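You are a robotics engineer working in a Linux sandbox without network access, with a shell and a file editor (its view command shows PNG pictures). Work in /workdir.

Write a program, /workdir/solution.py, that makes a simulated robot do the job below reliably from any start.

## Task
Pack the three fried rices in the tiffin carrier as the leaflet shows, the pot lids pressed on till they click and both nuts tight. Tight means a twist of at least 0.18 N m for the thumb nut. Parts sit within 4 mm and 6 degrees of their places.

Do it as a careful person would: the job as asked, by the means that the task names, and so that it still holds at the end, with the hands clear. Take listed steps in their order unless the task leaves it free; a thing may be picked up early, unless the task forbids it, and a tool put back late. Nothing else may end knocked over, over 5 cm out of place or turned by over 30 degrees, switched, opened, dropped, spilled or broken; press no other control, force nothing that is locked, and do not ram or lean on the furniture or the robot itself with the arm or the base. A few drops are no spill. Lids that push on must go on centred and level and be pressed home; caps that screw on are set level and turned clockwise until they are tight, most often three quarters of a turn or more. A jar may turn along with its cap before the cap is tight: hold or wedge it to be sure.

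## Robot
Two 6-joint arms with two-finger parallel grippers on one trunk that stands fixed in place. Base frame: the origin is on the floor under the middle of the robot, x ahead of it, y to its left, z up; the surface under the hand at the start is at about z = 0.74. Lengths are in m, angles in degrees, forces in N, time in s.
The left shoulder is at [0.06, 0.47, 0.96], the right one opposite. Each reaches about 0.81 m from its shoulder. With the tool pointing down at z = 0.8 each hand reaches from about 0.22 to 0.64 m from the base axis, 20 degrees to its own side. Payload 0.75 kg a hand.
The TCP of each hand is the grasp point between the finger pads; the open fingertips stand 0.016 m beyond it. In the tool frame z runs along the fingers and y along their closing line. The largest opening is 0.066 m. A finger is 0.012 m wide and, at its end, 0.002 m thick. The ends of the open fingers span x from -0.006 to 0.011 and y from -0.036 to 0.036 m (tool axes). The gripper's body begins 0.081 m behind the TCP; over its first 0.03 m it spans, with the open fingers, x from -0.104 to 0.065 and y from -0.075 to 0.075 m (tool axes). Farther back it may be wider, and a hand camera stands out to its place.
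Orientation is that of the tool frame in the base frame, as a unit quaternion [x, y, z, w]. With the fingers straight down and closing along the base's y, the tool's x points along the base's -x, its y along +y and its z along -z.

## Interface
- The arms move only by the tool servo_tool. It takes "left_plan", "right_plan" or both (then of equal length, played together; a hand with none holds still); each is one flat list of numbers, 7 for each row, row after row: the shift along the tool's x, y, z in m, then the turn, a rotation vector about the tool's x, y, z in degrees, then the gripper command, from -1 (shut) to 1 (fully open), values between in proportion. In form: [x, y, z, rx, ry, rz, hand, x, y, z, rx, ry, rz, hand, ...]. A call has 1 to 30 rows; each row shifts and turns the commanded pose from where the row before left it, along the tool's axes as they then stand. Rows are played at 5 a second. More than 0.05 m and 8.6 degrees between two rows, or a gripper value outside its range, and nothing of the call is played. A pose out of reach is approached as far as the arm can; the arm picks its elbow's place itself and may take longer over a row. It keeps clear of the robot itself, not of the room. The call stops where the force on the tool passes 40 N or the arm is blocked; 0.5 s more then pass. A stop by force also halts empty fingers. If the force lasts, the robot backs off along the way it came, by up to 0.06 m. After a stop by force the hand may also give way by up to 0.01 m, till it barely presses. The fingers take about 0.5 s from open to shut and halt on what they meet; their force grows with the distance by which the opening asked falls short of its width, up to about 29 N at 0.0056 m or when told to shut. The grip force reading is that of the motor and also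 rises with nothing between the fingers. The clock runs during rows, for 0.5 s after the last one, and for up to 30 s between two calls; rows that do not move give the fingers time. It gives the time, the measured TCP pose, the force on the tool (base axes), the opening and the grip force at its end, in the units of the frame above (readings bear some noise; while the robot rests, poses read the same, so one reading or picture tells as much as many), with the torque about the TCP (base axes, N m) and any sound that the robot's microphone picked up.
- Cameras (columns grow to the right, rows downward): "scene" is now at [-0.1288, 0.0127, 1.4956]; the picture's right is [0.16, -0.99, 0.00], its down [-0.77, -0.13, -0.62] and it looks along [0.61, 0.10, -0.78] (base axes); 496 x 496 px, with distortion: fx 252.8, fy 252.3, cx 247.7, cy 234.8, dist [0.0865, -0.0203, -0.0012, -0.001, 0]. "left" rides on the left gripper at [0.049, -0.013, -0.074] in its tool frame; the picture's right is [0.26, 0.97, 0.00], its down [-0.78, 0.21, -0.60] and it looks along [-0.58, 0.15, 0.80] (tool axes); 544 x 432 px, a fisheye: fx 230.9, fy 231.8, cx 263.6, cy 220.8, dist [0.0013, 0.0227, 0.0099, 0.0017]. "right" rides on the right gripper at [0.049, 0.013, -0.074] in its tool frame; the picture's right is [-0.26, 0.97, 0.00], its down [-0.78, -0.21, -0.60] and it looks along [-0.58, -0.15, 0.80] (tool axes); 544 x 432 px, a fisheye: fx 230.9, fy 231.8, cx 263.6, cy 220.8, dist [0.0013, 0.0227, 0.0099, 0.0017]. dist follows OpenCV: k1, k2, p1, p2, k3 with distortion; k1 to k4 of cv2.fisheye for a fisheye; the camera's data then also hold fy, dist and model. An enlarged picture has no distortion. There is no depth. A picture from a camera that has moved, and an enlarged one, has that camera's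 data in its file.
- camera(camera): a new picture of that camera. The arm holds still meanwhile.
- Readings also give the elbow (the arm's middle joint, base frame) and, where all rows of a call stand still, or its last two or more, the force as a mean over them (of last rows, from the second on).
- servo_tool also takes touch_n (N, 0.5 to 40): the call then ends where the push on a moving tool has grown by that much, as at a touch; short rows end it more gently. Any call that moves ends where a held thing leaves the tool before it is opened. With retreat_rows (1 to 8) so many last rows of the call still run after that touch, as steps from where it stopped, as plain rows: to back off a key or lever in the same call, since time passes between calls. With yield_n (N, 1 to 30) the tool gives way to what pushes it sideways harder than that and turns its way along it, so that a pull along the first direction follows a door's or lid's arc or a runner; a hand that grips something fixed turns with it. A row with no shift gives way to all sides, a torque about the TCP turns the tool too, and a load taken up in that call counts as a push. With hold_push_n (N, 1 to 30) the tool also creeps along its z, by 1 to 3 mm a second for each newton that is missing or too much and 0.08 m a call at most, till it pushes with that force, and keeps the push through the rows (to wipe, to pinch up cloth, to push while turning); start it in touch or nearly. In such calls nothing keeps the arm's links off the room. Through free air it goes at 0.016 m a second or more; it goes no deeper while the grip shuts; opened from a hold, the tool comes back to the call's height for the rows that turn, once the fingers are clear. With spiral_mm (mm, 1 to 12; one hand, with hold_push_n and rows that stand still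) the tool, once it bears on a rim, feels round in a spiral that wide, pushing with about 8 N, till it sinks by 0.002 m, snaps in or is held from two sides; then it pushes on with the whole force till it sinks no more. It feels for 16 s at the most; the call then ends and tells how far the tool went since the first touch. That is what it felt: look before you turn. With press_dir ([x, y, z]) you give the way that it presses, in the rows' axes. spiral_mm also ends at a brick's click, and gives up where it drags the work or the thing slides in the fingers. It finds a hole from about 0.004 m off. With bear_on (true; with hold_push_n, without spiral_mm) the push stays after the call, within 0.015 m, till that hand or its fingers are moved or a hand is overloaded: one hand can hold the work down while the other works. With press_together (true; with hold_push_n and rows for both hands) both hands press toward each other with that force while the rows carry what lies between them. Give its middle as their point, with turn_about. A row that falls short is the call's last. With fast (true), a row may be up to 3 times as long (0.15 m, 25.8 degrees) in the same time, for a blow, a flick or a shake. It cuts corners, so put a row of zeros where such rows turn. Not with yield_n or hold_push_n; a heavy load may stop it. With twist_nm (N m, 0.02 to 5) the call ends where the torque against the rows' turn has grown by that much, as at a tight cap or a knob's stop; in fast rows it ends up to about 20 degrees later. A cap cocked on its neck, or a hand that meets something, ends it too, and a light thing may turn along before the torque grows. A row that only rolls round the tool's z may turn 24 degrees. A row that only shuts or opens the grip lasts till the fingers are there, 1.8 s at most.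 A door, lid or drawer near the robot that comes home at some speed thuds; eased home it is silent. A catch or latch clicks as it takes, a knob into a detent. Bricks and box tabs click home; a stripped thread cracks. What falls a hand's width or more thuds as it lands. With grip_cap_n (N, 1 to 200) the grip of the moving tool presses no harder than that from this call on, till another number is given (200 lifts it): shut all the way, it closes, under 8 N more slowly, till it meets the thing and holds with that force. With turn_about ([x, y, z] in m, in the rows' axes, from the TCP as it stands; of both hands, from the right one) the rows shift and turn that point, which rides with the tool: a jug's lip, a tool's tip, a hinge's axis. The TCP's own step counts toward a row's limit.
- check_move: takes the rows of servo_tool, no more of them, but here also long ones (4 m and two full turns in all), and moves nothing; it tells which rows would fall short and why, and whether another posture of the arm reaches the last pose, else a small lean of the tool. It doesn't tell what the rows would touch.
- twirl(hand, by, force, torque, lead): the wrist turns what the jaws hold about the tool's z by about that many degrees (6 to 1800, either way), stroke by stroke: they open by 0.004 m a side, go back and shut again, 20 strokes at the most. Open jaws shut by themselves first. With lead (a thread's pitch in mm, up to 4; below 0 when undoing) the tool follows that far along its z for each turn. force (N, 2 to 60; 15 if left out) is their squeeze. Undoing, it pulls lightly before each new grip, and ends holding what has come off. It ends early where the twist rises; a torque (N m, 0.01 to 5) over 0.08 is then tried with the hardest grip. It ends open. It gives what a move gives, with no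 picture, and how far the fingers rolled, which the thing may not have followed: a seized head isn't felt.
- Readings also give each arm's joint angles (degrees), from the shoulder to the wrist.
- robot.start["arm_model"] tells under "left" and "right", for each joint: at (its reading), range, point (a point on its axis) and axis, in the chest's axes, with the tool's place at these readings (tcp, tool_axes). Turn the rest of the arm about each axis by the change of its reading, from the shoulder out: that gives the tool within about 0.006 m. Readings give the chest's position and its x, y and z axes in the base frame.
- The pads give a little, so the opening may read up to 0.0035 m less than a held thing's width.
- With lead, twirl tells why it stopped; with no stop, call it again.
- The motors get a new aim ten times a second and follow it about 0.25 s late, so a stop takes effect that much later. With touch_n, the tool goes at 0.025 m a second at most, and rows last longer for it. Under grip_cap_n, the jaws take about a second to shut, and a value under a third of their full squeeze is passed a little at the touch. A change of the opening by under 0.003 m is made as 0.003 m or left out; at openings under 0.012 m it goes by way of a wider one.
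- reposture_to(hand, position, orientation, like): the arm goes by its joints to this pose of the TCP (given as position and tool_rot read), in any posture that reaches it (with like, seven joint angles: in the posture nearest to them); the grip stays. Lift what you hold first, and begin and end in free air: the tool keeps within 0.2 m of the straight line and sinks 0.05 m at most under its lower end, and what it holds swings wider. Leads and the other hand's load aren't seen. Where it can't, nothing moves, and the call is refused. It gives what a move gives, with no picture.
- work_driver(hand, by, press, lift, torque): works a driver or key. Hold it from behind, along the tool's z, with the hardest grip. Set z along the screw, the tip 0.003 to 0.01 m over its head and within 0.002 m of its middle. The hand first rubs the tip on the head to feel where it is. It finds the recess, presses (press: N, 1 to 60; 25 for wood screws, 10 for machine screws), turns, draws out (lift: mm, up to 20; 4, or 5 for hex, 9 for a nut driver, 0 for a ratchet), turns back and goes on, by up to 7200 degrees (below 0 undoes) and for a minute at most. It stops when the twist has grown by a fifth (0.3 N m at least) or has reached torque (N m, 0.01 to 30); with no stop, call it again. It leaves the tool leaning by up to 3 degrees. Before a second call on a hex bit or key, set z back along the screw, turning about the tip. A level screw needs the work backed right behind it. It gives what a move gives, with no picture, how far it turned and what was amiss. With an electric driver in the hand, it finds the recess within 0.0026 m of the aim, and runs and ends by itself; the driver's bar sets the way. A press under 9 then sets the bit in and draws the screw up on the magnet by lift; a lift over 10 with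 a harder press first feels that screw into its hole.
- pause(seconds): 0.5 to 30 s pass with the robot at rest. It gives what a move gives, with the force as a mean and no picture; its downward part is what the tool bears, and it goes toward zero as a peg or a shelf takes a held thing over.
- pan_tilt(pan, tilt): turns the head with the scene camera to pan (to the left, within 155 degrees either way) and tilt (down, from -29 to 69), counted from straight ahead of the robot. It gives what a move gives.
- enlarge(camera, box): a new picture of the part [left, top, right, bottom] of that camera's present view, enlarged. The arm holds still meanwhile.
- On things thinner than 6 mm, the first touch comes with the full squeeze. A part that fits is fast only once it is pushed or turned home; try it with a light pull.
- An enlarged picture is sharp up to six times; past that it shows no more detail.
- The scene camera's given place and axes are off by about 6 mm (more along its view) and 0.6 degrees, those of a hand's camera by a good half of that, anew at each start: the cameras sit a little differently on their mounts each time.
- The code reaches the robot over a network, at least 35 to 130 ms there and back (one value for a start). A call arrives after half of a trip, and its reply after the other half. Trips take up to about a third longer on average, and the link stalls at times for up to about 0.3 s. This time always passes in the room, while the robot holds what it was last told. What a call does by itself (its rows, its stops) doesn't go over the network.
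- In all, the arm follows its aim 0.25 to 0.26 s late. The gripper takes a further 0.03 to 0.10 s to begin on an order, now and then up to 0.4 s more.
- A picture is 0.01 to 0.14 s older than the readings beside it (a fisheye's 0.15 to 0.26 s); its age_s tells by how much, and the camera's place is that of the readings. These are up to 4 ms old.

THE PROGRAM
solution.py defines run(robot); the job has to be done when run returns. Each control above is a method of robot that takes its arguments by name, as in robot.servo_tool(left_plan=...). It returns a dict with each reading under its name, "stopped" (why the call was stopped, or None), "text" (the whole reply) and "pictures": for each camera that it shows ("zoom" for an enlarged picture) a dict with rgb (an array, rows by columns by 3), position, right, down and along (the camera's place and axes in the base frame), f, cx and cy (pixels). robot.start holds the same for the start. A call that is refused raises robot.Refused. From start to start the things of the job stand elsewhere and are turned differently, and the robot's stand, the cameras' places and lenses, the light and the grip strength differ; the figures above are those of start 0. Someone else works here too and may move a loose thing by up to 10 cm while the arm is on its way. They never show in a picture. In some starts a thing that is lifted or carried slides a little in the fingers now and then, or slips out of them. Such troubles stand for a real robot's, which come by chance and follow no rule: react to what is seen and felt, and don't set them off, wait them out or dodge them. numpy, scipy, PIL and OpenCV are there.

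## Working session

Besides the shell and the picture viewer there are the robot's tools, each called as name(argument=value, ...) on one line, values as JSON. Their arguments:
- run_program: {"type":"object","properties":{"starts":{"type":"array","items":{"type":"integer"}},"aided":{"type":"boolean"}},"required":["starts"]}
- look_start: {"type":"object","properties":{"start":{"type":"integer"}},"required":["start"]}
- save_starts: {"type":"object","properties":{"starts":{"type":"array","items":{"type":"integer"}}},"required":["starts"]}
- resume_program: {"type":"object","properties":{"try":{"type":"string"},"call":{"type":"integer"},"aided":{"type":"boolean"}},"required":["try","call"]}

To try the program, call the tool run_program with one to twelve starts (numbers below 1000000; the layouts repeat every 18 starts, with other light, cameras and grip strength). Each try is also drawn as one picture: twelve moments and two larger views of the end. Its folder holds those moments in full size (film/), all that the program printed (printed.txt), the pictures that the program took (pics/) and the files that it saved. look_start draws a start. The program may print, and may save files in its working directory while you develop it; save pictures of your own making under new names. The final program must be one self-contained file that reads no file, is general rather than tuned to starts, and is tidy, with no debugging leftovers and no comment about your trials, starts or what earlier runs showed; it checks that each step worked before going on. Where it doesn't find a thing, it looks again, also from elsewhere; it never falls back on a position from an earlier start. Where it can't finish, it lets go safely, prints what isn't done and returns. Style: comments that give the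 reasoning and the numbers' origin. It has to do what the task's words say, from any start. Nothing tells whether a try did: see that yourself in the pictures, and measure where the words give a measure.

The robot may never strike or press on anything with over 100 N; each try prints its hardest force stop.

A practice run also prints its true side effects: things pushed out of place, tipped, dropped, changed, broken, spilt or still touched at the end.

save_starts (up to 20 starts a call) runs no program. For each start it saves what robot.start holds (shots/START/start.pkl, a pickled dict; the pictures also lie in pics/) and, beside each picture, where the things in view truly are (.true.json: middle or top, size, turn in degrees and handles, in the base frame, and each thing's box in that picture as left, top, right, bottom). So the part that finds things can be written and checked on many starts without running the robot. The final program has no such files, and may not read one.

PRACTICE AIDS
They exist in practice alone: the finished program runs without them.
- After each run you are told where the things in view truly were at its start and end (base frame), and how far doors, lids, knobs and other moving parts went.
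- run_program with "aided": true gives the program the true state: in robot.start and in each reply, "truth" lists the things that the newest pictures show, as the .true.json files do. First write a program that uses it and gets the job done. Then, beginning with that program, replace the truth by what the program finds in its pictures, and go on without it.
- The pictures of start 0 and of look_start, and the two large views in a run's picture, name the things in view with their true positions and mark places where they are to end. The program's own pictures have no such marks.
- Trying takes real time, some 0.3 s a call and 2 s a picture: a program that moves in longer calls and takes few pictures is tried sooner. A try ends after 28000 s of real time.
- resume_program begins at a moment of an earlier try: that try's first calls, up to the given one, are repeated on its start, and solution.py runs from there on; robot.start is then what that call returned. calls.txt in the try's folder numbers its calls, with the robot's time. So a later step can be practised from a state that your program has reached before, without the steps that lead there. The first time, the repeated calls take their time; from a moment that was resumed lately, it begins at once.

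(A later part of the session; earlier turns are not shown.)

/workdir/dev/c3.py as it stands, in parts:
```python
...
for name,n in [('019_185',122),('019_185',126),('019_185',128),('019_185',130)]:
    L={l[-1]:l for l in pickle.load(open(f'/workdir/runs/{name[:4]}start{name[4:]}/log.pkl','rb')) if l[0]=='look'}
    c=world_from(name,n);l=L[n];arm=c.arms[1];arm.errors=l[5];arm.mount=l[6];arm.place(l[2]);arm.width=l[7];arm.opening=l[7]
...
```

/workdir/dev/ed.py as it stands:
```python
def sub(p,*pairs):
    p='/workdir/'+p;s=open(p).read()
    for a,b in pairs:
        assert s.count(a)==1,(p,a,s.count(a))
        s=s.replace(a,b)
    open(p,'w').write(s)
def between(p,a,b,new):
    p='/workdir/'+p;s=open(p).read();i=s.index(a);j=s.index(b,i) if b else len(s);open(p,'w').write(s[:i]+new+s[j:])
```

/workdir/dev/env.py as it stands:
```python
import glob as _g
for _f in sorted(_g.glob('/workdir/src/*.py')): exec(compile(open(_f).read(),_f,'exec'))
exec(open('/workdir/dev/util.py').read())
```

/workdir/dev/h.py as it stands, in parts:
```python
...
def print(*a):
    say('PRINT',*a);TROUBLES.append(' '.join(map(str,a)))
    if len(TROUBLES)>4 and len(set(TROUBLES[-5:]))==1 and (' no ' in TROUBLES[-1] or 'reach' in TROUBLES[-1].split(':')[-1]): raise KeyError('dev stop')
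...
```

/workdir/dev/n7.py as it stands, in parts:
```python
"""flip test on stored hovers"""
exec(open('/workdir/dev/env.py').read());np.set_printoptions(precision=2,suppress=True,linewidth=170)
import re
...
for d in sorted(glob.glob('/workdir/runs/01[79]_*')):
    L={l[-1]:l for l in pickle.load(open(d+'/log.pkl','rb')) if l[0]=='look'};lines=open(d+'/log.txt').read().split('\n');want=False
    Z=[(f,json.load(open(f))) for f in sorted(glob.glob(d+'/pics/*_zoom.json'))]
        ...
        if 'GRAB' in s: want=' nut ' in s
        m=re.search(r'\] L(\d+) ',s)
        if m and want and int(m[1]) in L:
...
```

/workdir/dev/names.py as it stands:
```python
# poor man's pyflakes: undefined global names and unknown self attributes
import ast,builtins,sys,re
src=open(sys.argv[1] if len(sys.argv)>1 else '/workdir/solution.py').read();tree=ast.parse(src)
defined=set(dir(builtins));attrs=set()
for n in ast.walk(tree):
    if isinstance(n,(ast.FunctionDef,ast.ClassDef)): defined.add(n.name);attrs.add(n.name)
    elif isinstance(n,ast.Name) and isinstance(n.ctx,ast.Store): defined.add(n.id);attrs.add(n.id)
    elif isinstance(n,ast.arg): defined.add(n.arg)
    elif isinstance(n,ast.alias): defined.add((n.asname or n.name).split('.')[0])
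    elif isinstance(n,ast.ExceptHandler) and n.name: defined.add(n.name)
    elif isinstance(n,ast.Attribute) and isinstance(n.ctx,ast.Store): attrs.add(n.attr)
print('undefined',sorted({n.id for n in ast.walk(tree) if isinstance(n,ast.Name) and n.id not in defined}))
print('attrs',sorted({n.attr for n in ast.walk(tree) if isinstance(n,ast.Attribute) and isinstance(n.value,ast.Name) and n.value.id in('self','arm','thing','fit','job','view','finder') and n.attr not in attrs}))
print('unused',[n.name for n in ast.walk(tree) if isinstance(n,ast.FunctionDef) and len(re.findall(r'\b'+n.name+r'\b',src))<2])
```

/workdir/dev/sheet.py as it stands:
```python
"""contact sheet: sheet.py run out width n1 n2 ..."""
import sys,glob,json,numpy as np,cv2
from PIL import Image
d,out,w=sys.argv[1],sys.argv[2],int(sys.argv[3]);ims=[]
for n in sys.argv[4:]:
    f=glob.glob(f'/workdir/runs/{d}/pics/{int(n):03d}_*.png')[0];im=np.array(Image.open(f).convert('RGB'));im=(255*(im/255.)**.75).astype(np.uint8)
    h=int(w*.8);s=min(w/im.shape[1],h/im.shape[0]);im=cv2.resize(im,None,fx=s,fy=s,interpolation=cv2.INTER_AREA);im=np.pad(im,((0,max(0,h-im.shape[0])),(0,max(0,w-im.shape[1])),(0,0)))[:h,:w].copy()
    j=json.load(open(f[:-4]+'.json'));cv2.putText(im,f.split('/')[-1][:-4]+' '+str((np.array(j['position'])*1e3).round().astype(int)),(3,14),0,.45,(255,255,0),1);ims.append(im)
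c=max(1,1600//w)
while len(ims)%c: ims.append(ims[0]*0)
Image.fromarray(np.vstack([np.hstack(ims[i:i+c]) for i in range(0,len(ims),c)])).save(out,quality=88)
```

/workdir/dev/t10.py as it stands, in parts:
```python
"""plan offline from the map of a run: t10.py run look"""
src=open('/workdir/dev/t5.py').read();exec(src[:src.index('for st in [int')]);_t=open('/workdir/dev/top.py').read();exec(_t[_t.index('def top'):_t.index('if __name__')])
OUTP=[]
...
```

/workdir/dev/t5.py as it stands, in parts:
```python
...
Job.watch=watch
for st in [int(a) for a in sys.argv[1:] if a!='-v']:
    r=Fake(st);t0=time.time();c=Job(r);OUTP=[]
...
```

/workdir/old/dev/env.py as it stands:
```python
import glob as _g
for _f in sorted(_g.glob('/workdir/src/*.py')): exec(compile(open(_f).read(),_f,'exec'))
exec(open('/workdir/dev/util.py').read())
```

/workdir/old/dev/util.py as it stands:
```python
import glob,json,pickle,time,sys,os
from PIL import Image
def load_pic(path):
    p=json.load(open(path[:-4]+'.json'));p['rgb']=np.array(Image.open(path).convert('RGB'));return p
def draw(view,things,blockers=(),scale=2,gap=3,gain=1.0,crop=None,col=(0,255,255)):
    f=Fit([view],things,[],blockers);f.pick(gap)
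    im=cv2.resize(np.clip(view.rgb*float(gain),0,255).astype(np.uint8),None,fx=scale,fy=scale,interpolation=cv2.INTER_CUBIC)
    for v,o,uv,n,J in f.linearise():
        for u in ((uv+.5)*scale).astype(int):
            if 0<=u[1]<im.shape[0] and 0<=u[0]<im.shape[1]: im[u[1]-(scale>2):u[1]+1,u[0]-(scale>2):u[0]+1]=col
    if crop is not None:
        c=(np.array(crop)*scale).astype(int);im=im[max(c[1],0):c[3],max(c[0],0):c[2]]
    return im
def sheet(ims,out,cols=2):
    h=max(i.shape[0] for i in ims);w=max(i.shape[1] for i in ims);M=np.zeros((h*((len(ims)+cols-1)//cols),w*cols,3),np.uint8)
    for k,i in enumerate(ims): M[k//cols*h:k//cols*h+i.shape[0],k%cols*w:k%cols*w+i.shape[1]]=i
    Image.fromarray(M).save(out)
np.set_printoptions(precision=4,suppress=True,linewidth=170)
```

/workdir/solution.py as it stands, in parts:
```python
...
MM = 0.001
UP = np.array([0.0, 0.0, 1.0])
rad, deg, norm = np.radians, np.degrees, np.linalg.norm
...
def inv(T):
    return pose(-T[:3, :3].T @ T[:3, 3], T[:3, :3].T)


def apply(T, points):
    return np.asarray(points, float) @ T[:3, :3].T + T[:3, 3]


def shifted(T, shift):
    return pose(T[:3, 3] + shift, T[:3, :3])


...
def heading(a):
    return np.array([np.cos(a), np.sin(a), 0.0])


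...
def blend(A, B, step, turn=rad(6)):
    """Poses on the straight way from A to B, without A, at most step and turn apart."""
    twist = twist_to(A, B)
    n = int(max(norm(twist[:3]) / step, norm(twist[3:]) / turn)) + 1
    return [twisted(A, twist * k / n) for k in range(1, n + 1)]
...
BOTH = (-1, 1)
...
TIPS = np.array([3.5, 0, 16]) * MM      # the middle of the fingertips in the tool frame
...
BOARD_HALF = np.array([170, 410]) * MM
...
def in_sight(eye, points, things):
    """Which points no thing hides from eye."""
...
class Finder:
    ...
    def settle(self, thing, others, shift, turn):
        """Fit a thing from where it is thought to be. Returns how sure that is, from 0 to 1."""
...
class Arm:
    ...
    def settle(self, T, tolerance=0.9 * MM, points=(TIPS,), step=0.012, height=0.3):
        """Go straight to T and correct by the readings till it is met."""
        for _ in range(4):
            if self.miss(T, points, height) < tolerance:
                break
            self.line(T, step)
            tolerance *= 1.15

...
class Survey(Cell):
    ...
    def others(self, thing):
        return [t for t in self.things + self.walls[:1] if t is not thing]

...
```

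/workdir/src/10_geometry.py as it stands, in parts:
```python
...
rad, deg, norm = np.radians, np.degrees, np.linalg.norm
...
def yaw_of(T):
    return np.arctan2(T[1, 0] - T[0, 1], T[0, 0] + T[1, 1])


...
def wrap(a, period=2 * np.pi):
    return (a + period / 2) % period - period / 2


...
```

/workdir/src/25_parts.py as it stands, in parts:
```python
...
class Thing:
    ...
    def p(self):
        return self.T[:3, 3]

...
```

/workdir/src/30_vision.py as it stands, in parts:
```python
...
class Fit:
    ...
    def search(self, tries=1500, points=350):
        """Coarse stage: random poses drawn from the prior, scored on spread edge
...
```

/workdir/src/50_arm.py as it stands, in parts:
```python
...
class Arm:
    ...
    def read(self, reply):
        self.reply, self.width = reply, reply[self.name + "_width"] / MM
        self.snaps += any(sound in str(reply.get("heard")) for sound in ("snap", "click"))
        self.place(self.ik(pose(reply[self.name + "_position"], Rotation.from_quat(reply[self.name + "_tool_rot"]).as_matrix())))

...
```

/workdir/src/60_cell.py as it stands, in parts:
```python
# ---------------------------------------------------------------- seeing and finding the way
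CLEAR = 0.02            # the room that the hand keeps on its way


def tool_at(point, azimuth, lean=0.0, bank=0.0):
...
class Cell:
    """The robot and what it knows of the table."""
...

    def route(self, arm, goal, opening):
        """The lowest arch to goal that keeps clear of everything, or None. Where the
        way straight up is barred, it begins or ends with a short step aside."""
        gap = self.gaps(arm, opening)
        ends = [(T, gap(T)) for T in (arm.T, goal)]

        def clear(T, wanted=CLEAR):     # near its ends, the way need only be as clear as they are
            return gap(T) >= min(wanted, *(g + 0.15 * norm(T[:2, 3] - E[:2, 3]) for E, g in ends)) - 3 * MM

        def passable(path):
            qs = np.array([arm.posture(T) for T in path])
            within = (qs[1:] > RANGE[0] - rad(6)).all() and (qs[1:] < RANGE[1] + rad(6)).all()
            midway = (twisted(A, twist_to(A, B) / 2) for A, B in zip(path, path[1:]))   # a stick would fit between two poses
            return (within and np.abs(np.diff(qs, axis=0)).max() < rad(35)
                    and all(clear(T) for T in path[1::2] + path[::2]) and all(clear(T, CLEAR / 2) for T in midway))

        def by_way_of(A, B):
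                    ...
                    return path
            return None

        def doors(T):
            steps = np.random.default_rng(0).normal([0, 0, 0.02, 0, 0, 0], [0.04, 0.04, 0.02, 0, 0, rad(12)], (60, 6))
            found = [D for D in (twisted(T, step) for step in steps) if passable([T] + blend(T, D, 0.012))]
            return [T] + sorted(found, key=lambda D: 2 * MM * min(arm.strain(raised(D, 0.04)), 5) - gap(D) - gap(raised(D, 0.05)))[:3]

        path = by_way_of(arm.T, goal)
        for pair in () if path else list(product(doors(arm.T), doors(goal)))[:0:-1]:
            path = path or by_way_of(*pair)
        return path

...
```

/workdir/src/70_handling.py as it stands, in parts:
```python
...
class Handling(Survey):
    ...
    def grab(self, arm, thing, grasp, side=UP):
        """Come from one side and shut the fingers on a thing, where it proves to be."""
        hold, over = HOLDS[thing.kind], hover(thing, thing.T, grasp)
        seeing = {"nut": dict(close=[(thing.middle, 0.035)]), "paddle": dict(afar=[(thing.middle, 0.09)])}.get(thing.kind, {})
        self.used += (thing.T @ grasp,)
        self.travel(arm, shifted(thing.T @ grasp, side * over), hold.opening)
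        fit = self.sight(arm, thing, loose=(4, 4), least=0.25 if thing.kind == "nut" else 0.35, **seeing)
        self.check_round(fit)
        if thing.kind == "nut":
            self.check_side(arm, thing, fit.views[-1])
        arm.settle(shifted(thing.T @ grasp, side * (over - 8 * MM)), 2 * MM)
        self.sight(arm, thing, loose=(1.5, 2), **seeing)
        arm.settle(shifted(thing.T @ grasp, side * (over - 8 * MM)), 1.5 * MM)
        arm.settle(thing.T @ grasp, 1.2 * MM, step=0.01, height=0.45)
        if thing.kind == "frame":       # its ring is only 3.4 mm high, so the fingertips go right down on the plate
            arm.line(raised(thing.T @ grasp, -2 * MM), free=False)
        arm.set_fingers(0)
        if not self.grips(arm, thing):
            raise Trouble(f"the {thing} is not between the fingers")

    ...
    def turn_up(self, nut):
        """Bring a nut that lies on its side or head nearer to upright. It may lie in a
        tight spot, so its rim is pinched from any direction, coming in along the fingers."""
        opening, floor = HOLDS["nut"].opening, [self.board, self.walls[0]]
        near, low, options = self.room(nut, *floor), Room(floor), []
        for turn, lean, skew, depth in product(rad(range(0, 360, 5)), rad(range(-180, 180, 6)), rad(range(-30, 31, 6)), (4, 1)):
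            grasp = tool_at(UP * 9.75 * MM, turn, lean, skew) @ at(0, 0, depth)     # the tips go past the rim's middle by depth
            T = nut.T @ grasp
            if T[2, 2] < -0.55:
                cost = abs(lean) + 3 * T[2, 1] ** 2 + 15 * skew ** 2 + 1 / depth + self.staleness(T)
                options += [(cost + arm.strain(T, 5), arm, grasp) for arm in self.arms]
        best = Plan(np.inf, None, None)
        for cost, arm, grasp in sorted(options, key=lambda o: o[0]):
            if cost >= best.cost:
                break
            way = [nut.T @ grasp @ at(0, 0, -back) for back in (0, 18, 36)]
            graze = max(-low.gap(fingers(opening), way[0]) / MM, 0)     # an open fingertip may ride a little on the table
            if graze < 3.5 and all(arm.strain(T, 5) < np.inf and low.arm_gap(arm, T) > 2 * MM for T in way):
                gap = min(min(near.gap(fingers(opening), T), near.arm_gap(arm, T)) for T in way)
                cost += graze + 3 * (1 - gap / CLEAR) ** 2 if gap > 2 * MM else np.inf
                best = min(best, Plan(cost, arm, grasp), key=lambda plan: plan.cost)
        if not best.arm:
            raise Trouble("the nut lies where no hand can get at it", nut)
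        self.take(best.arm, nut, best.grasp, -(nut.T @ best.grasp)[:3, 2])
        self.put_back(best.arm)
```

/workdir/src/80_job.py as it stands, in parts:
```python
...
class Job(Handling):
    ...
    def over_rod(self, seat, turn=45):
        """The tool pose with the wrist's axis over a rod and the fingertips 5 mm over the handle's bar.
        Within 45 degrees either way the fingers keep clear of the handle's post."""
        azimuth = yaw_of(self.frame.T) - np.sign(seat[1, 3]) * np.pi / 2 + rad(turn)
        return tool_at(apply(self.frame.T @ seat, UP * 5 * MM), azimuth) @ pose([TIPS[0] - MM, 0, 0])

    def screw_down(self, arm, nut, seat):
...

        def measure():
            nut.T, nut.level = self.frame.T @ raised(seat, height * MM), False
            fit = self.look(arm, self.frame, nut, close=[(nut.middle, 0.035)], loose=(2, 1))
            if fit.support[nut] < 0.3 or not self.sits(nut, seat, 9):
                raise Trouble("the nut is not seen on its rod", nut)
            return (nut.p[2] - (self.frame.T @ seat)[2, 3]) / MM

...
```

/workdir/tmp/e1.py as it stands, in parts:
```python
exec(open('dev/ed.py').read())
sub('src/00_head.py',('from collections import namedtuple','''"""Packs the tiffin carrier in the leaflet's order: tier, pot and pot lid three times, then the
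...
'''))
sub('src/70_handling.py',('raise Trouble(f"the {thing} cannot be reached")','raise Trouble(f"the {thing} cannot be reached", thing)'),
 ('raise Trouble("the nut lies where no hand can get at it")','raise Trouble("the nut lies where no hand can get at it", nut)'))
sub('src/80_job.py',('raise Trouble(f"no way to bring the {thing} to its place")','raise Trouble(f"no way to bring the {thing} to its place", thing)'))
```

View /tmp/a.jpg

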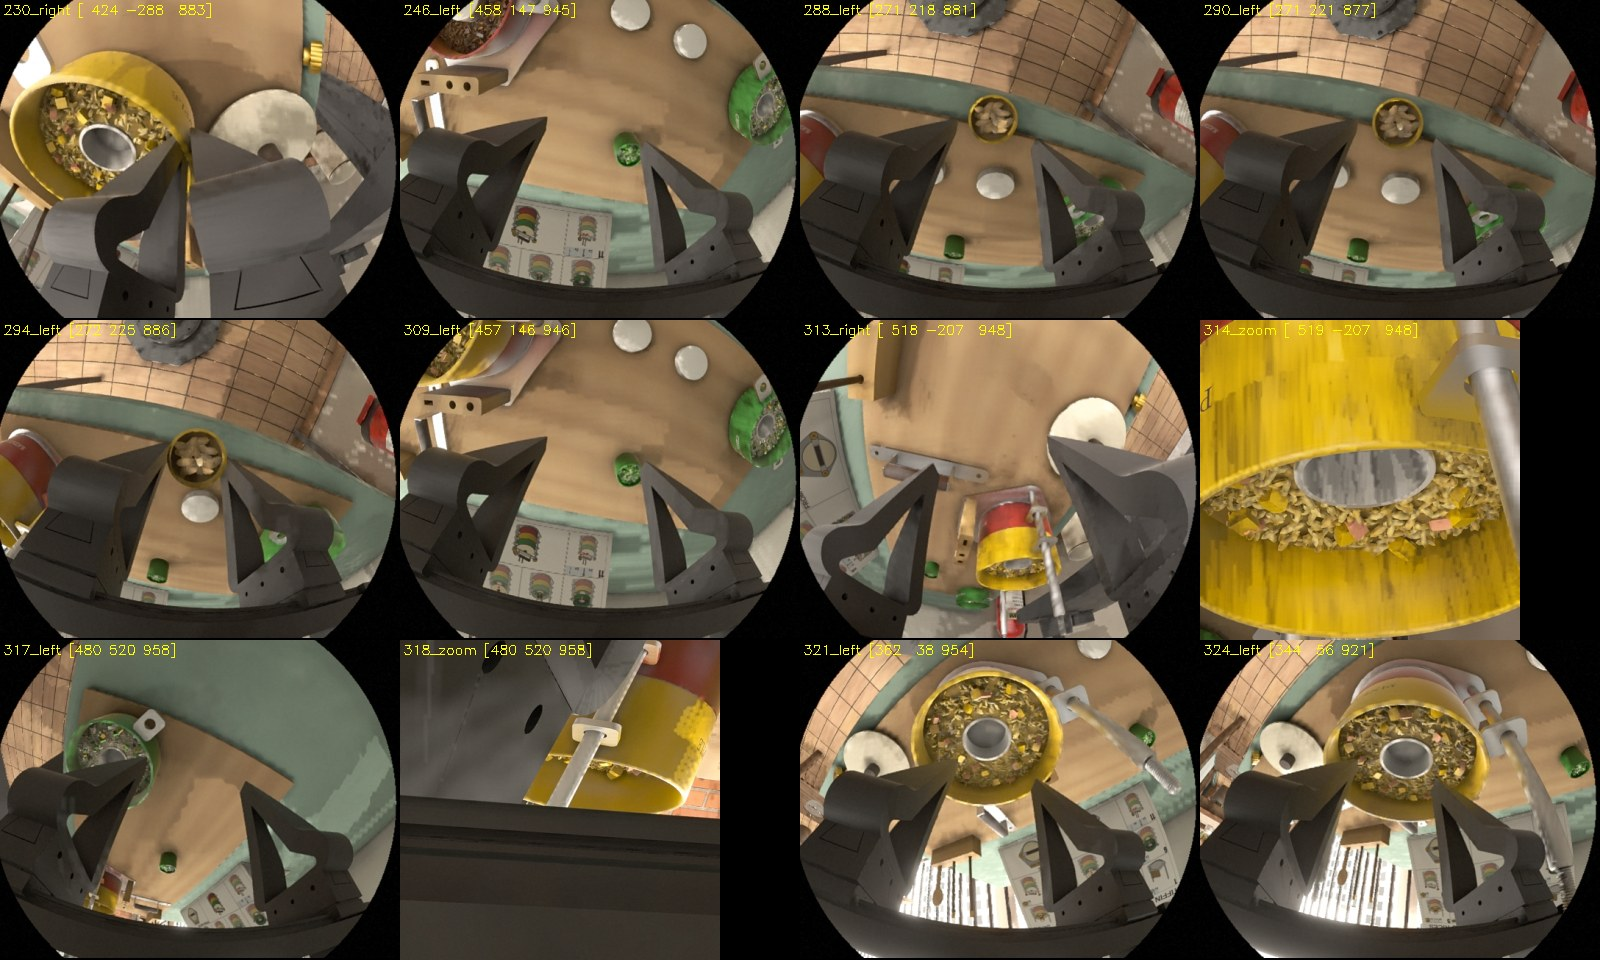

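View /tmp/b.jpg

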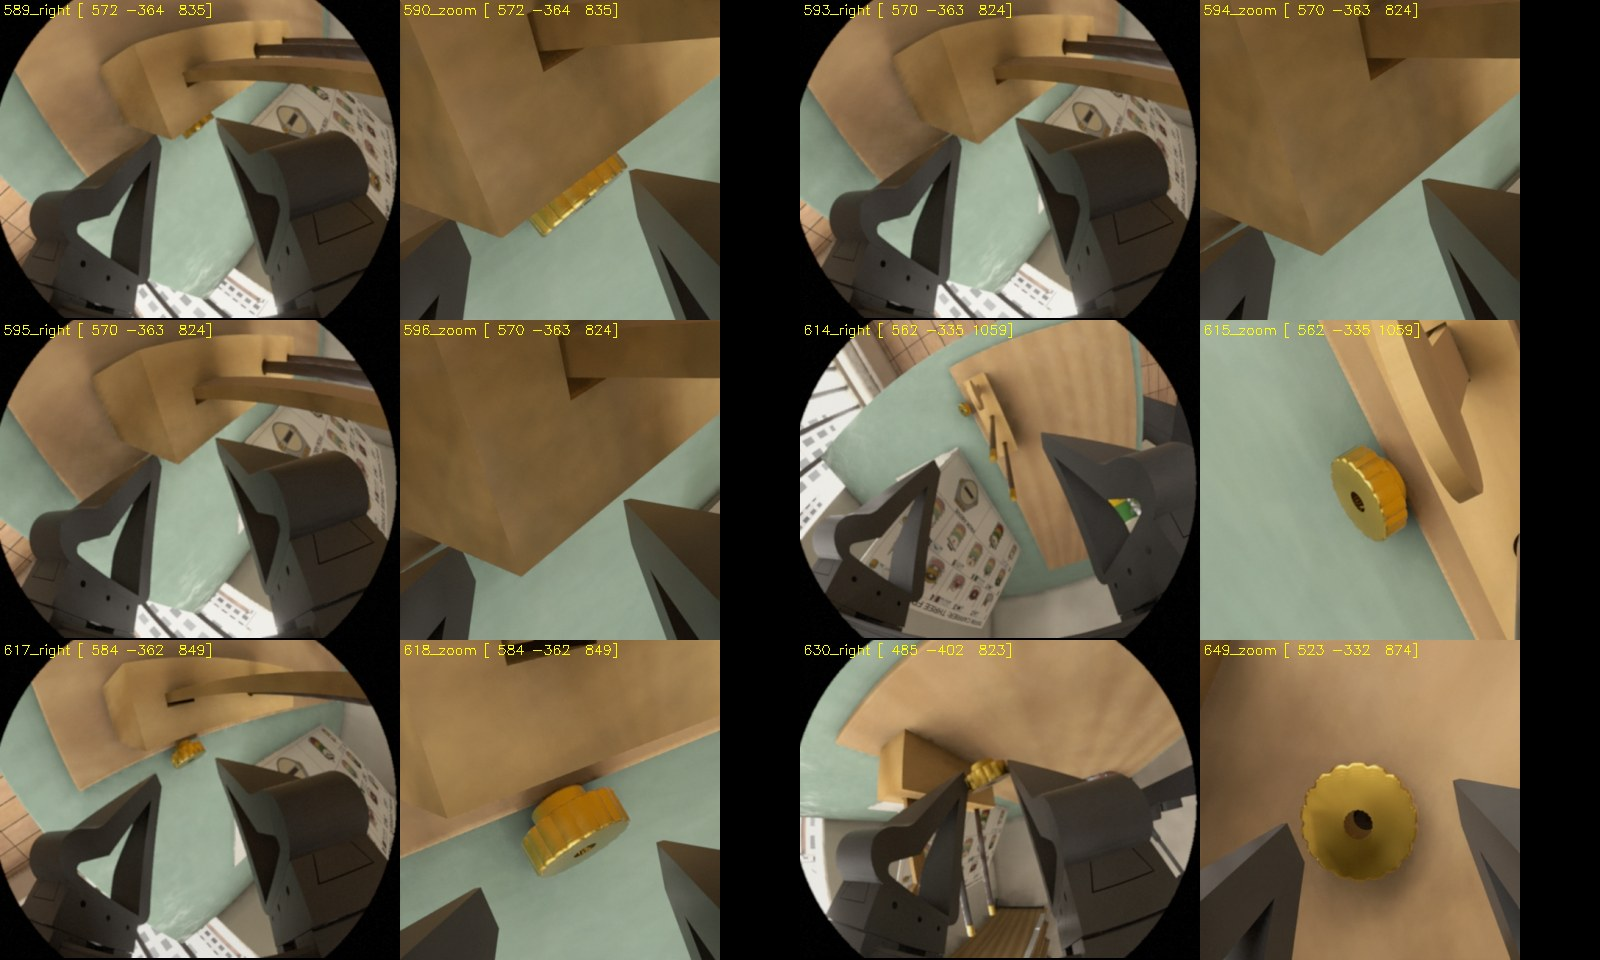

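```bash
cd /workdir && python dev/sheet.py 020_start203 /tmp/b.jpg 400 716 745 772 787 788 797 798 815 816 829 832 834 838 841 842 845 848 851 863 879; sed -n '/^7[0-9][0-9] /p;/^8[0-2][0-9] /p' runs/020_start203/calls.txt | awk '{printf "%s:%s:%s ", $1,$2,substr($4,1,1)}'
```

```text
700:1383.5:s 701:1385.8:s 702:1387.8:s 703:1389.7:s 704:1391.7:s 705:1394.5:s 706:1396.5:s 707:1396.6:c 708:1396.7:e 709:1400.0:s 710:1402.0:s 711:1404.6:s 712:1406.6:s 713:1409.2:s 714:1411.2:s 715:1413.2:s 716:1415.0:s 717:1417.5:s 718:1419.3:s 719:1419.3:c 720:1419.5:e 721:1422.1:s 722:1423.3:s 723:1424.5:s 724:1425.7:s 725:1426.9:s 726:1428.2:s 727:1429.4:s 728:1430.6:s 729:1431.9:s 730:1433.1:s 731:1434.3:s 732:1435.5:s 733:1436.9:s 734:1438.2:s 735:1438.4:c 736:1438.5:e 737:1441.9:s 738:1443.9:s 739:1446.1:s 740:1448.0:s 741:1450.6:s 742:1452.7:s 743:1455.0:s 744:1456.0:s 745:1456.1:c 746:1456.2:e 747:1463.0:s 748:1464.4:s 749:1465.8:s 750:1467.0:s 751:1468.2:s 752:1469.4:s 753:1470.6:s 754:1471.8:s 755:1473.0:s 756:1474.2:s 757:1475.4:s 758:1476.6:s 759:1477.8:s 760:1479.0:s 761:1480.3:s 762:1481.5:s 763:1481.6:c 764:1481.7:e 765:1484.7:s 766:1491.3:s 767:1491.4:e 768:1491.6:e 769:1491.7:e 770:1491.9:e 771:1492.0:e 772:1492.2:e 773:1492.3:e 774:1492.5:e 775:1517.7:s 776:1517.8:c 777:1536.6:s 778:1543.4:s 779:1543.5:c 780:1561.3:s 781:1561.4:c 782:1581.5:s 783:1587.8:s 784:1587.9:c 785:1606.9:s 786:1613.2:s 787:1613.3:c 788:1621.3:e 789:1634.4:s 790:1640.8:s 791:1640.9:c 792:1658.6:s 793:1664.6:s 794:1664.7:c 795:1684.0:s 796:1684.1:c 797:1695.4:s 798:1701.7:s 799:1701.8:e 800:1702.0:e 801:1702.1:e 802:1702.3:e 803:1702.4:e 804:1702.6:e 805:1702.7:e 806:1702.9:e 807:1726.9:s 808:1727.0:c 809:1763.6:s 810:1767.0:s 811:1768.8:s 812:1775.6:s 813:1777.0:s 814:1777.2:e 815:1777.3:e 816:1777.5:e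 817:1777.6:e 818:1777.8:e 819:1777.9:e 820:1778.1:e 821:1778.2:e 822:1799.4:s 823:1799.5:c 824:1799.6:e 825:1800.2:c 826:1800.3:e 827:1802.7:s 828:1809.1:s 829:1809.2:e 
```

View /tmp/b.jpg

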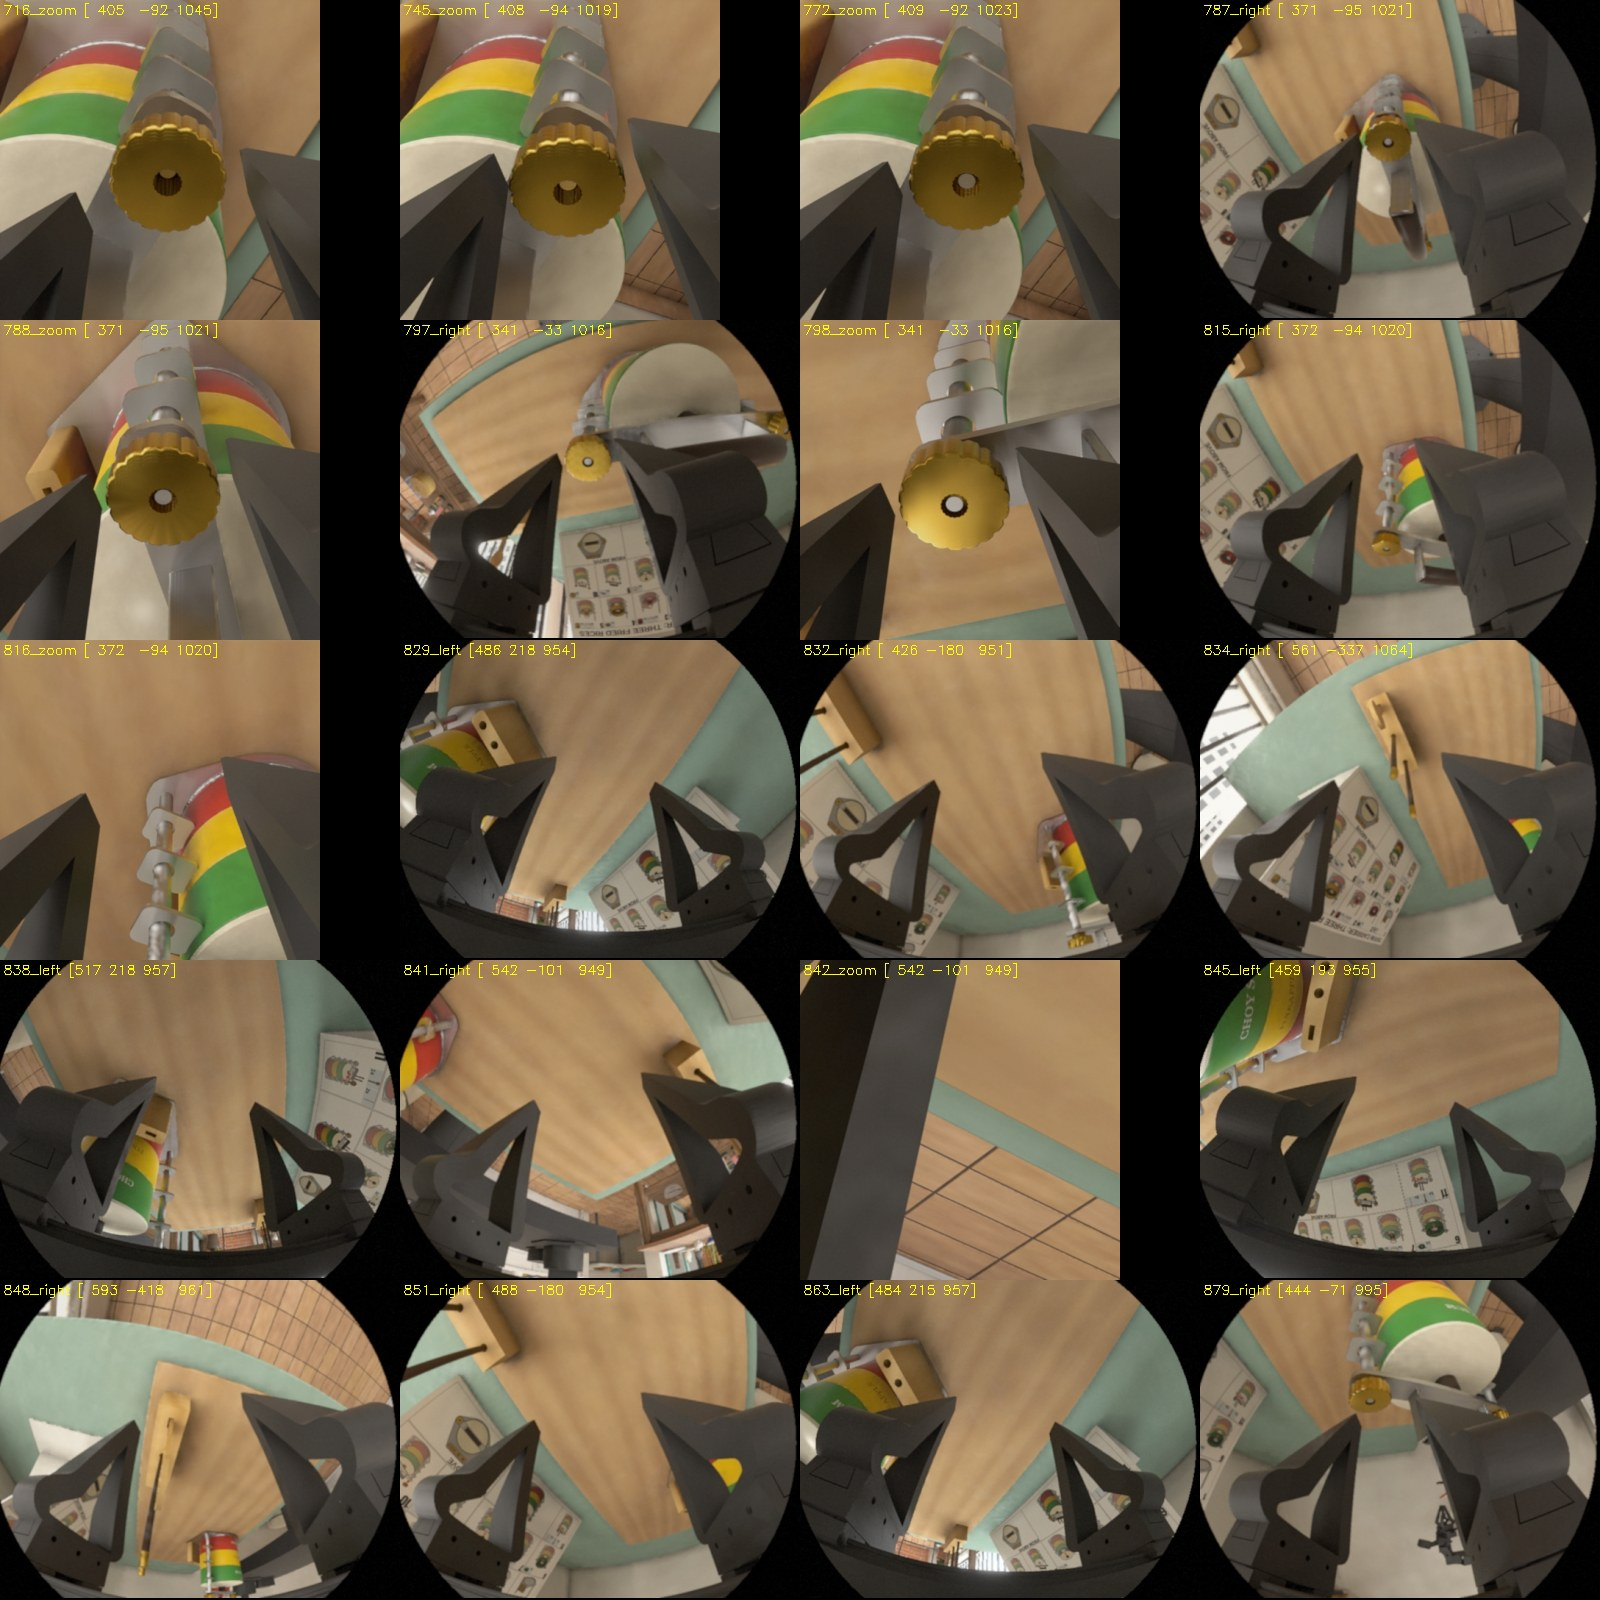

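```bash
cd /workdir && cat > dev/n8.py <<'EOF'
"""hand turn (45 = start, -45 = limit) at the looks around each tighten"""
exec(open('/workdir/dev/env.py').read())
import re
for d in sorted(glob.glob('/workdir/runs/01[89]_*')):
    L={l[-1]:l for l in pickle.load(open(d+'/log.pkl','rb')) if l[0]=='look'};lines=open(d+'/log.txt').read().split('\n')
    def turn(n):
        l=L[n];F=[T for k,c,T,*_ in l[8] if k=='frame'][0];side=1 if l[1]=='left' else -1
        x=-l[3][:3,0];return deg(wrap(np.arctan2(x[1],x[0])-yaw_of(F)+side*np.pi/2))
    for i,s in enumerate(lines):
        if 'TIGHTEN' in s:
            j=max(k for k in range(i) if re.search(r'\] L\d+ ',lines[k]));a=int(re.search(r'\] L(\d+) ',lines[j])[1])
            if a+1 in L: print(d[-8:],L[a][1],f'before {turn(a):.0f} moves {sum("   m " in x for x in lines[j:i])} after {turn(a+1):.0f}',s[s.index('TIGHTEN')+8:][:5],s[-50:])
EOF
python dev/n8.py
```

```text
_start73 left before -34 moves 2 after 20 True  7, 0.13, 0.08, 0.15, 0.06, 0.05, 0.18, 0.26, 0.33]
_start73 right before -37 moves 2 after 29 True  27, 0.31, 0.27, 0.27, 0.26, 0.21, 0.21, 0.17, 0.2]
start180 left before -34 moves 1 after 16 True  15, 0.21, 0.07, 0.08, 0.01, 0.24, 0.28, 0.3, 0.35]
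start180 right before 29 moves 4 after 20 True  22, 0.18, 0.18, 0.11, 0.11, 0.07, 0.23, 0.3, 0.34]
start182 left before 1 moves 2 after 23 True  .2, 0.17, 0.13, 0.08, 0.16, 0.22, 0.25, 0.3, 0.39]
start182 right before 27 moves 3 after 41 True  [1400] TIGHTEN True [0.36]
start183 left before 46 moves 1 after 29 True  19, 0.22, 0.22, 0.22, 0.25, 0.27, 0.29, 0.31, 0.3]
start183 right before -29 moves 2 after 22 True  1, 0.06, 0.18, 0.25, 0.26, 0.25, 0.28, 0.28, 0.34]
start185 left before 0 moves 2 after 20 True  .15, 0.17, 0.09, 0.1, 0.2, 0.23, 0.28, 0.25, 0.35]
start186 left before 45 moves 0 after 31 True  ue [0.21, 0.21, 0.24, 0.23, 0.32, 0.29, 0.3, 0.35]
start186 right before 25 moves 0 after 16 True  [1275] TIGHTEN True [0.25, 0.25, 0.31, 0.29, 0.33]
start189 left before 45 moves 2 after 2 False 9, 0.05, 0.07, 0.07, 0.07, 0.06, 0.03, 0.02, 0.07]
start189 left before -32 moves 2 after 37 True  [1151] TIGHTEN True [0.26, 0.29, 0.32, 0.33]
start189 right before 9 moves 0 after -1 True  [1728] TIGHTEN True [0.29, 0.25, 0.29, 0.31, 0.36]
start190 left before 8 moves 2 after 30 True  TEN True [0.13, 0.18, 0.09, 0.06, 0.29, 0.3, 0.37]
start190 right before 18 moves 2 after 41 True  [1719] TIGHTEN True [0.3, 0.33]
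start192 left before -32 moves 2 after 23 True  4, 0.24, 0.25, 0.18, 0.12, 0.11, 0.03, 0.12, 0.35]
start192 right before 14 moves 0 after 3 True  [1536] TIGHTEN True [0.12, 0.28, 0.31, 0.36]
start194 left before -27 moves 4 after 29 True  5, 0.16, 0.19, 0.22, 0.26, 0.27, 0.28, 0.29, 0.35]
start194 right before 10 moves 2 after 33 True  EN True [0.15, 0.19, 0.25, 0.26, 0.31, 0.29, 0.35]
start195 left before 21 moves 1 after 14 True  15, 0.11, 0.13, 0.11, 0.0, 0.11, 0.27, 0.31, 0.33]
start195 right before 11 moves 1 after 31 True  TEN True [0.07, 0.15, 0.26, 0.27, 0.3, 0.29, 0.34]
start196 left before -29 moves 2 after 42 True  [1514] TIGHTEN True [0.34]
start196 right before 44 moves 0 after 2 False 6, 0.08, 0.01, 0.04, 0.03, 0.05, 0.03, 0.02, 0.04]
start196 right before -10 moves 0 after -24 True  ue [0.18, 0.24, 0.2, 0.24, 0.27, 0.26, 0.32, 0.35]
start197 left before 9 moves 2 after 33 True  [1004] TIGHTEN True [0.1, 0.2, 0.28, 0.3, 0.34]
start197 right before -32 moves 0 after -43 True  EN True [0.21, 0.27, 0.25, 0.26, 0.32, 0.31, 0.33]
```

```bash
cd /workdir && cat > dev/n9.py <<'EOF'
"""pure runs: bearing of the camera round the rod at each look while screwing"""
import glob,json,numpy as np,re
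for d in sorted(glob.glob('/workdir/runs/020_*')):
    calls=[l.split() for l in open(d+'/calls.txt')];pc=[i for i,c in enumerate(calls) if c[3] in('camera','enlarge')]
    fs=sorted(glob.glob(d+'/pics/*.json'),key=lambda f:int(f.split('/')[-1].split('_')[0]))[3:]
    out=[];last=0
    for i,f in zip(pc,fs):
        if f.endswith(('left.json','right.json')):
            j=json.load(open(f));p=j['position'];n=sum(c[3]=='servo_tool' for c in calls[last:i]);last=i
            a=np.array(j['along'])
            if 1.005<p[2]<1.032 and a[2]<-.75 and abs(p[1])<.16 and n>=5: out.append(f"{f.split('_')[-1][0]}{n}:{np.degrees(np.arctan2(a[1],a[0])):.0f}")
    print(d[-3:],*out)
EOF
python dev/n9.py
```

```text
198 l12:-28 l11:-28 l10:-28 l11:-28 l11:-49 l8:-36 r12:116 r10:115 r11:115 r11:116 r10:115 r8:103
199 l11:-30 l11:-29 l11:-30 l11:-30 l11:-110 l6:-35 r12:114 r10:114 r10:114 r11:114 r10:88 r7:110
200 l11:-30 l10:-30 l10:-30 l10:-30 l10:-43 l7:-53 r13:115 r11:117 r11:116 r11:114 r11:43 r17:89
202 l6:-145 l11:-32 l10:-32 l10:-32 l11:-32 l10:-83 l8:-40 r12:117 r10:117 r10:117 r10:117 r10:46 r6:38
203 l11:-29 l11:-29 l11:-30 l11:-31 l12:-69 l6:-40 r12:112 r12:112 r12:113 r10:113 r14:67 r8:-19 r16:66
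205 l11:-29 l13:-29 l12:-30 l11:-30 l11:-54 r11:118 r11:118 r11:118 r12:116 r11:81 r7:70
206 l12:-31 l11:-30 l10:-30 l10:-30 l10:-50 l6:-59 r12:122 r10:121 r12:122 r12:122 r10:45 r7:117
207 l11:-32 l11:-33 l12:-34 l11:-34 l12:-117 l11:-45 r12:115 r12:115 r10:115 r10:115 r11:96 r5:111
209
211 l11:-30 l11:-28 l11:-27 l12:-26 l10:-43 l17:-53 r11:121 r11:123 r11:121 r10:121 r11:102 r17:95
213 l5:108 l14:-32 l13:-31 l11:-32 l12:-32 l10:-32 l6:-49 r11:122 r10:122 r10:122 r10:122 r11:33 r7:115
214 l11:-30 l10:-30 l12:-27 l11:-24 l11:-25 l21:-57 r11:120 r11:121 r10:120 r10:121 r11:102 r20:92
```

```bash
cd /workdir && cat > /tmp/e6.py <<'EOF'
exec(open('dev/ed.py').read())
sub('src/80_job.py',
('''            measure()
            arm.settle(self.over_rod(seat), 1.0 * MM, [TIPS * UP])
''','''            """Two points beside the wrist's axis have to be met, so that the hand is turned back too."""
            measure()
            arm.settle(self.over_rod(seat), 1.1 * MM, [TIPS * UP + [0, k * 10 * MM, 0] for k in BOTH])
'''))
sub('src/70_handling.py',
('''is not between the fingers")''','''is not between the fingers", thing)'''),
('''                cost += graze + 3 * (1 - gap / CLEAR) ** 2 if gap > 2 * MM else np.inf
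''','''                shown = in_sight(apply(way[1], arm.mount[:3, 3]), nut.cloud + 3 * MM * UP, self.others(nut)).mean()
                cost += graze + 3 * (1 - gap / CLEAR) ** 2 + 8 * (1 - shown) ** 2 if gap > 2 * MM else np.inf
'''))
sub('src/60_cell.py',
('''CLEAR = 0.02            # the room that the hand keeps on its way
''','''CLEAR = 0.02            # the room that the hand keeps on its way
BRINK = 0.07            # along the board's front and right edge, so wide a strip is near the table's edge too
'''),
('''    def route(self, arm, goal, opening):
''','''    def on_brink(self, arm, T):
        """How far a load would be out in the strip from which, if it fell, it might roll off the table."""
        place = apply(inv(self.board.T) @ T @ arm.grip, arm.held.shape.middle)
        return norm(np.maximum(BRINK - BOARD_HALF - place[:2], 0))

    def route(self, arm, goal, opening):
'''),
('''        path = by_way_of(arm.T, goal)
''','''        def inward(T):
            """A load from the brink first comes in over the board, as low as the things round it allow."""
            steps = [far * heading(a) + h * UP for far, a, h in product((0.035, 0.06, 0.09), rad(range(-60, 151, 15)), (0, 0.015, 0.03))]
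            gains = [(self.on_brink(arm, T) - self.on_brink(arm, shifted(T, s)) - 0.2 * norm(s) - 0.3 * s[2], shifted(T, s)) for s in steps]
            found = (D for gain, D in sorted(gains, key=lambda g: -g[0]) if gain > 0.01 and passable([T] + blend(T, D, 0.012)))
            return next(found, T)

        path = arm.held and by_way_of(inward(arm.T), goal) or by_way_of(arm.T, goal)
'''))
EOF
python /tmp/e6.py; bash dev/mk.sh; python dev/names.py; awk 'length>140' solution.py; cat dev/env.py; cat >> dev/t5.py <<'EOF'
EOF
python - <<'EOF'
s=open('/workdir/dev/t5.py').read()
if '_route' not in s:
    s=s.replace("for st in [int(a)","""_route=Cell.route
def route(s,arm,goal,op):
    p=_route(s,arm,goal,op)
    if p and arm.held:
        b=np.array([s.on_brink(arm,T) for T in [arm.T]+p])*1e3;h=np.array([apply(T@arm.grip,arm.held.shape.cloud)[:,2].min() for T in [arm.T]+p])*1e3-749
        if b.max()>5: OUTP.append(f"<b{b[0]:.0f}/{b[h>65].max(initial=0):.0f}/{b[-1]:.0f}>")
    return p
Cell.route=route
for st in [int(a)""")
    open('/workdir/dev/t5.py','w').write(s)
EOF
(timeout 500 python dev/t5.py 11 1 5 > /tmp/t5a.txt 2>&1 &) ; timeout 500 python dev/t5.py 9 2 16 > /tmp/t5b.txt 2>&1; sleep 25; cat /tmp/t5a.txt /tmp/t5b.txt
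```

```text
undefined []
attrs []
unused ['__repr__']
import glob as _g
for _f in sorted(_g.glob('/workdir/src/*.py')): exec(compile(open(_f).read(),_f,'exec'))
exec(open('/workdir/dev/util.py').read())
11 150s t792 lidR0 <b0/0/30> capL10 capL0 <b64/0/10> S[410.  10.] fraL10 tieL10 potL0 <b0/14/0> capL28 <b60/60/0> tieR10 potL20 <b85/0/0> potL10 capL28 <b0/53/0> tieL10 potL10 capL10 <b10/10/0> lidR20 <b30/0/0> hanR28 nutR60 <b74/0/49> nutR45 <b50/159/50> nutL0 <b50/50/0> nutR48 <b106/0/53> nutR0 <b54/0/0> stiR45 stiR35 padR45 <b15/15/0>
1 78s t685 S[410.   0.] fraR28 tieL10 potL28 <b0/16/0> capR10 tieR10 potL45 <b85/0/40> potL28 <b40/15/0> capL35 <b25/64/0> tieL10 <b24/0/0> potL10 capL10 <b25/0/0> lidR10 hanR17 nutR10 <b73/50/50> nutL0 <b50/50/0> nutR0 <b62/4/0> stiR35 stiR35 padR28 <b15/15/0>
5 100s t642 capL0 <b2/0/40> capR0 <b25/0/30> S[390.  20.] fraL10 tieL10 potL10 capL0 <b69/69/0> tieR10 potL28 <b6/6/0> capL0 <b40/0/0> tieL0 potL20 capR20 <b30/0/0> lidR20 hanR20 nutR35 <b48/97/50> nutL0 <b50/5/0> stiR35 stiR35 padR35 <b15/15/0>
9 120s t727 capL10 <b0/0/20> capL0 <b37/0/0> S[410.  30.] fraL28 tieL0 potL0 capL0 <b20/3/0> tieR10 potL0 capL10 <b77/0/10> capL0 <b10/10/0> tieL0 potL20 capL10 lidR20 hanR28 nutR12 <b118/0/58> nutR0 <b58/0/50> nutL35 <b50/105/50> nutL0 <b50/50/0> nutR0 <b58/0/0> stiR45 <b0/14/0> stiR35 padR45 <b15/15/0>
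2 85s t695 potL0 capR0 <b0/20/20> S[410.  10.] fraL10 tieL10 <b0/10/0> potL28 capL0 <b60/60/0> tieR10 potL28 <b48/6/0> capL35 <b25/25/0> tieL0 potL10 capR20 <b20/0/0> lidR20 hanR20 nutR20 <b19/74/50> nutL0 <b50/50/0> nutR54 <b77/0/56> nutR0 <b54/0/0> stiR45 stiR35 padR35 <b15/15/0>
16 104s t717 capR0 <b0/0/20> capL0 S[390.  20.] fraL10 tieL0 potL0 capL0 tieR10 potL0 capL20 <b76/40/40> capL0 <b40/5/0> tieL0 potL10 capR20 <b20/0/0> lidR20 hanR20 nutR35 <b63/97/50> nutL0 <b50/5/0> nutR12 <b96/0/50> nutR0 <b50/0/0> stiR35 stiR35 padR28 <b15/15/0>
```

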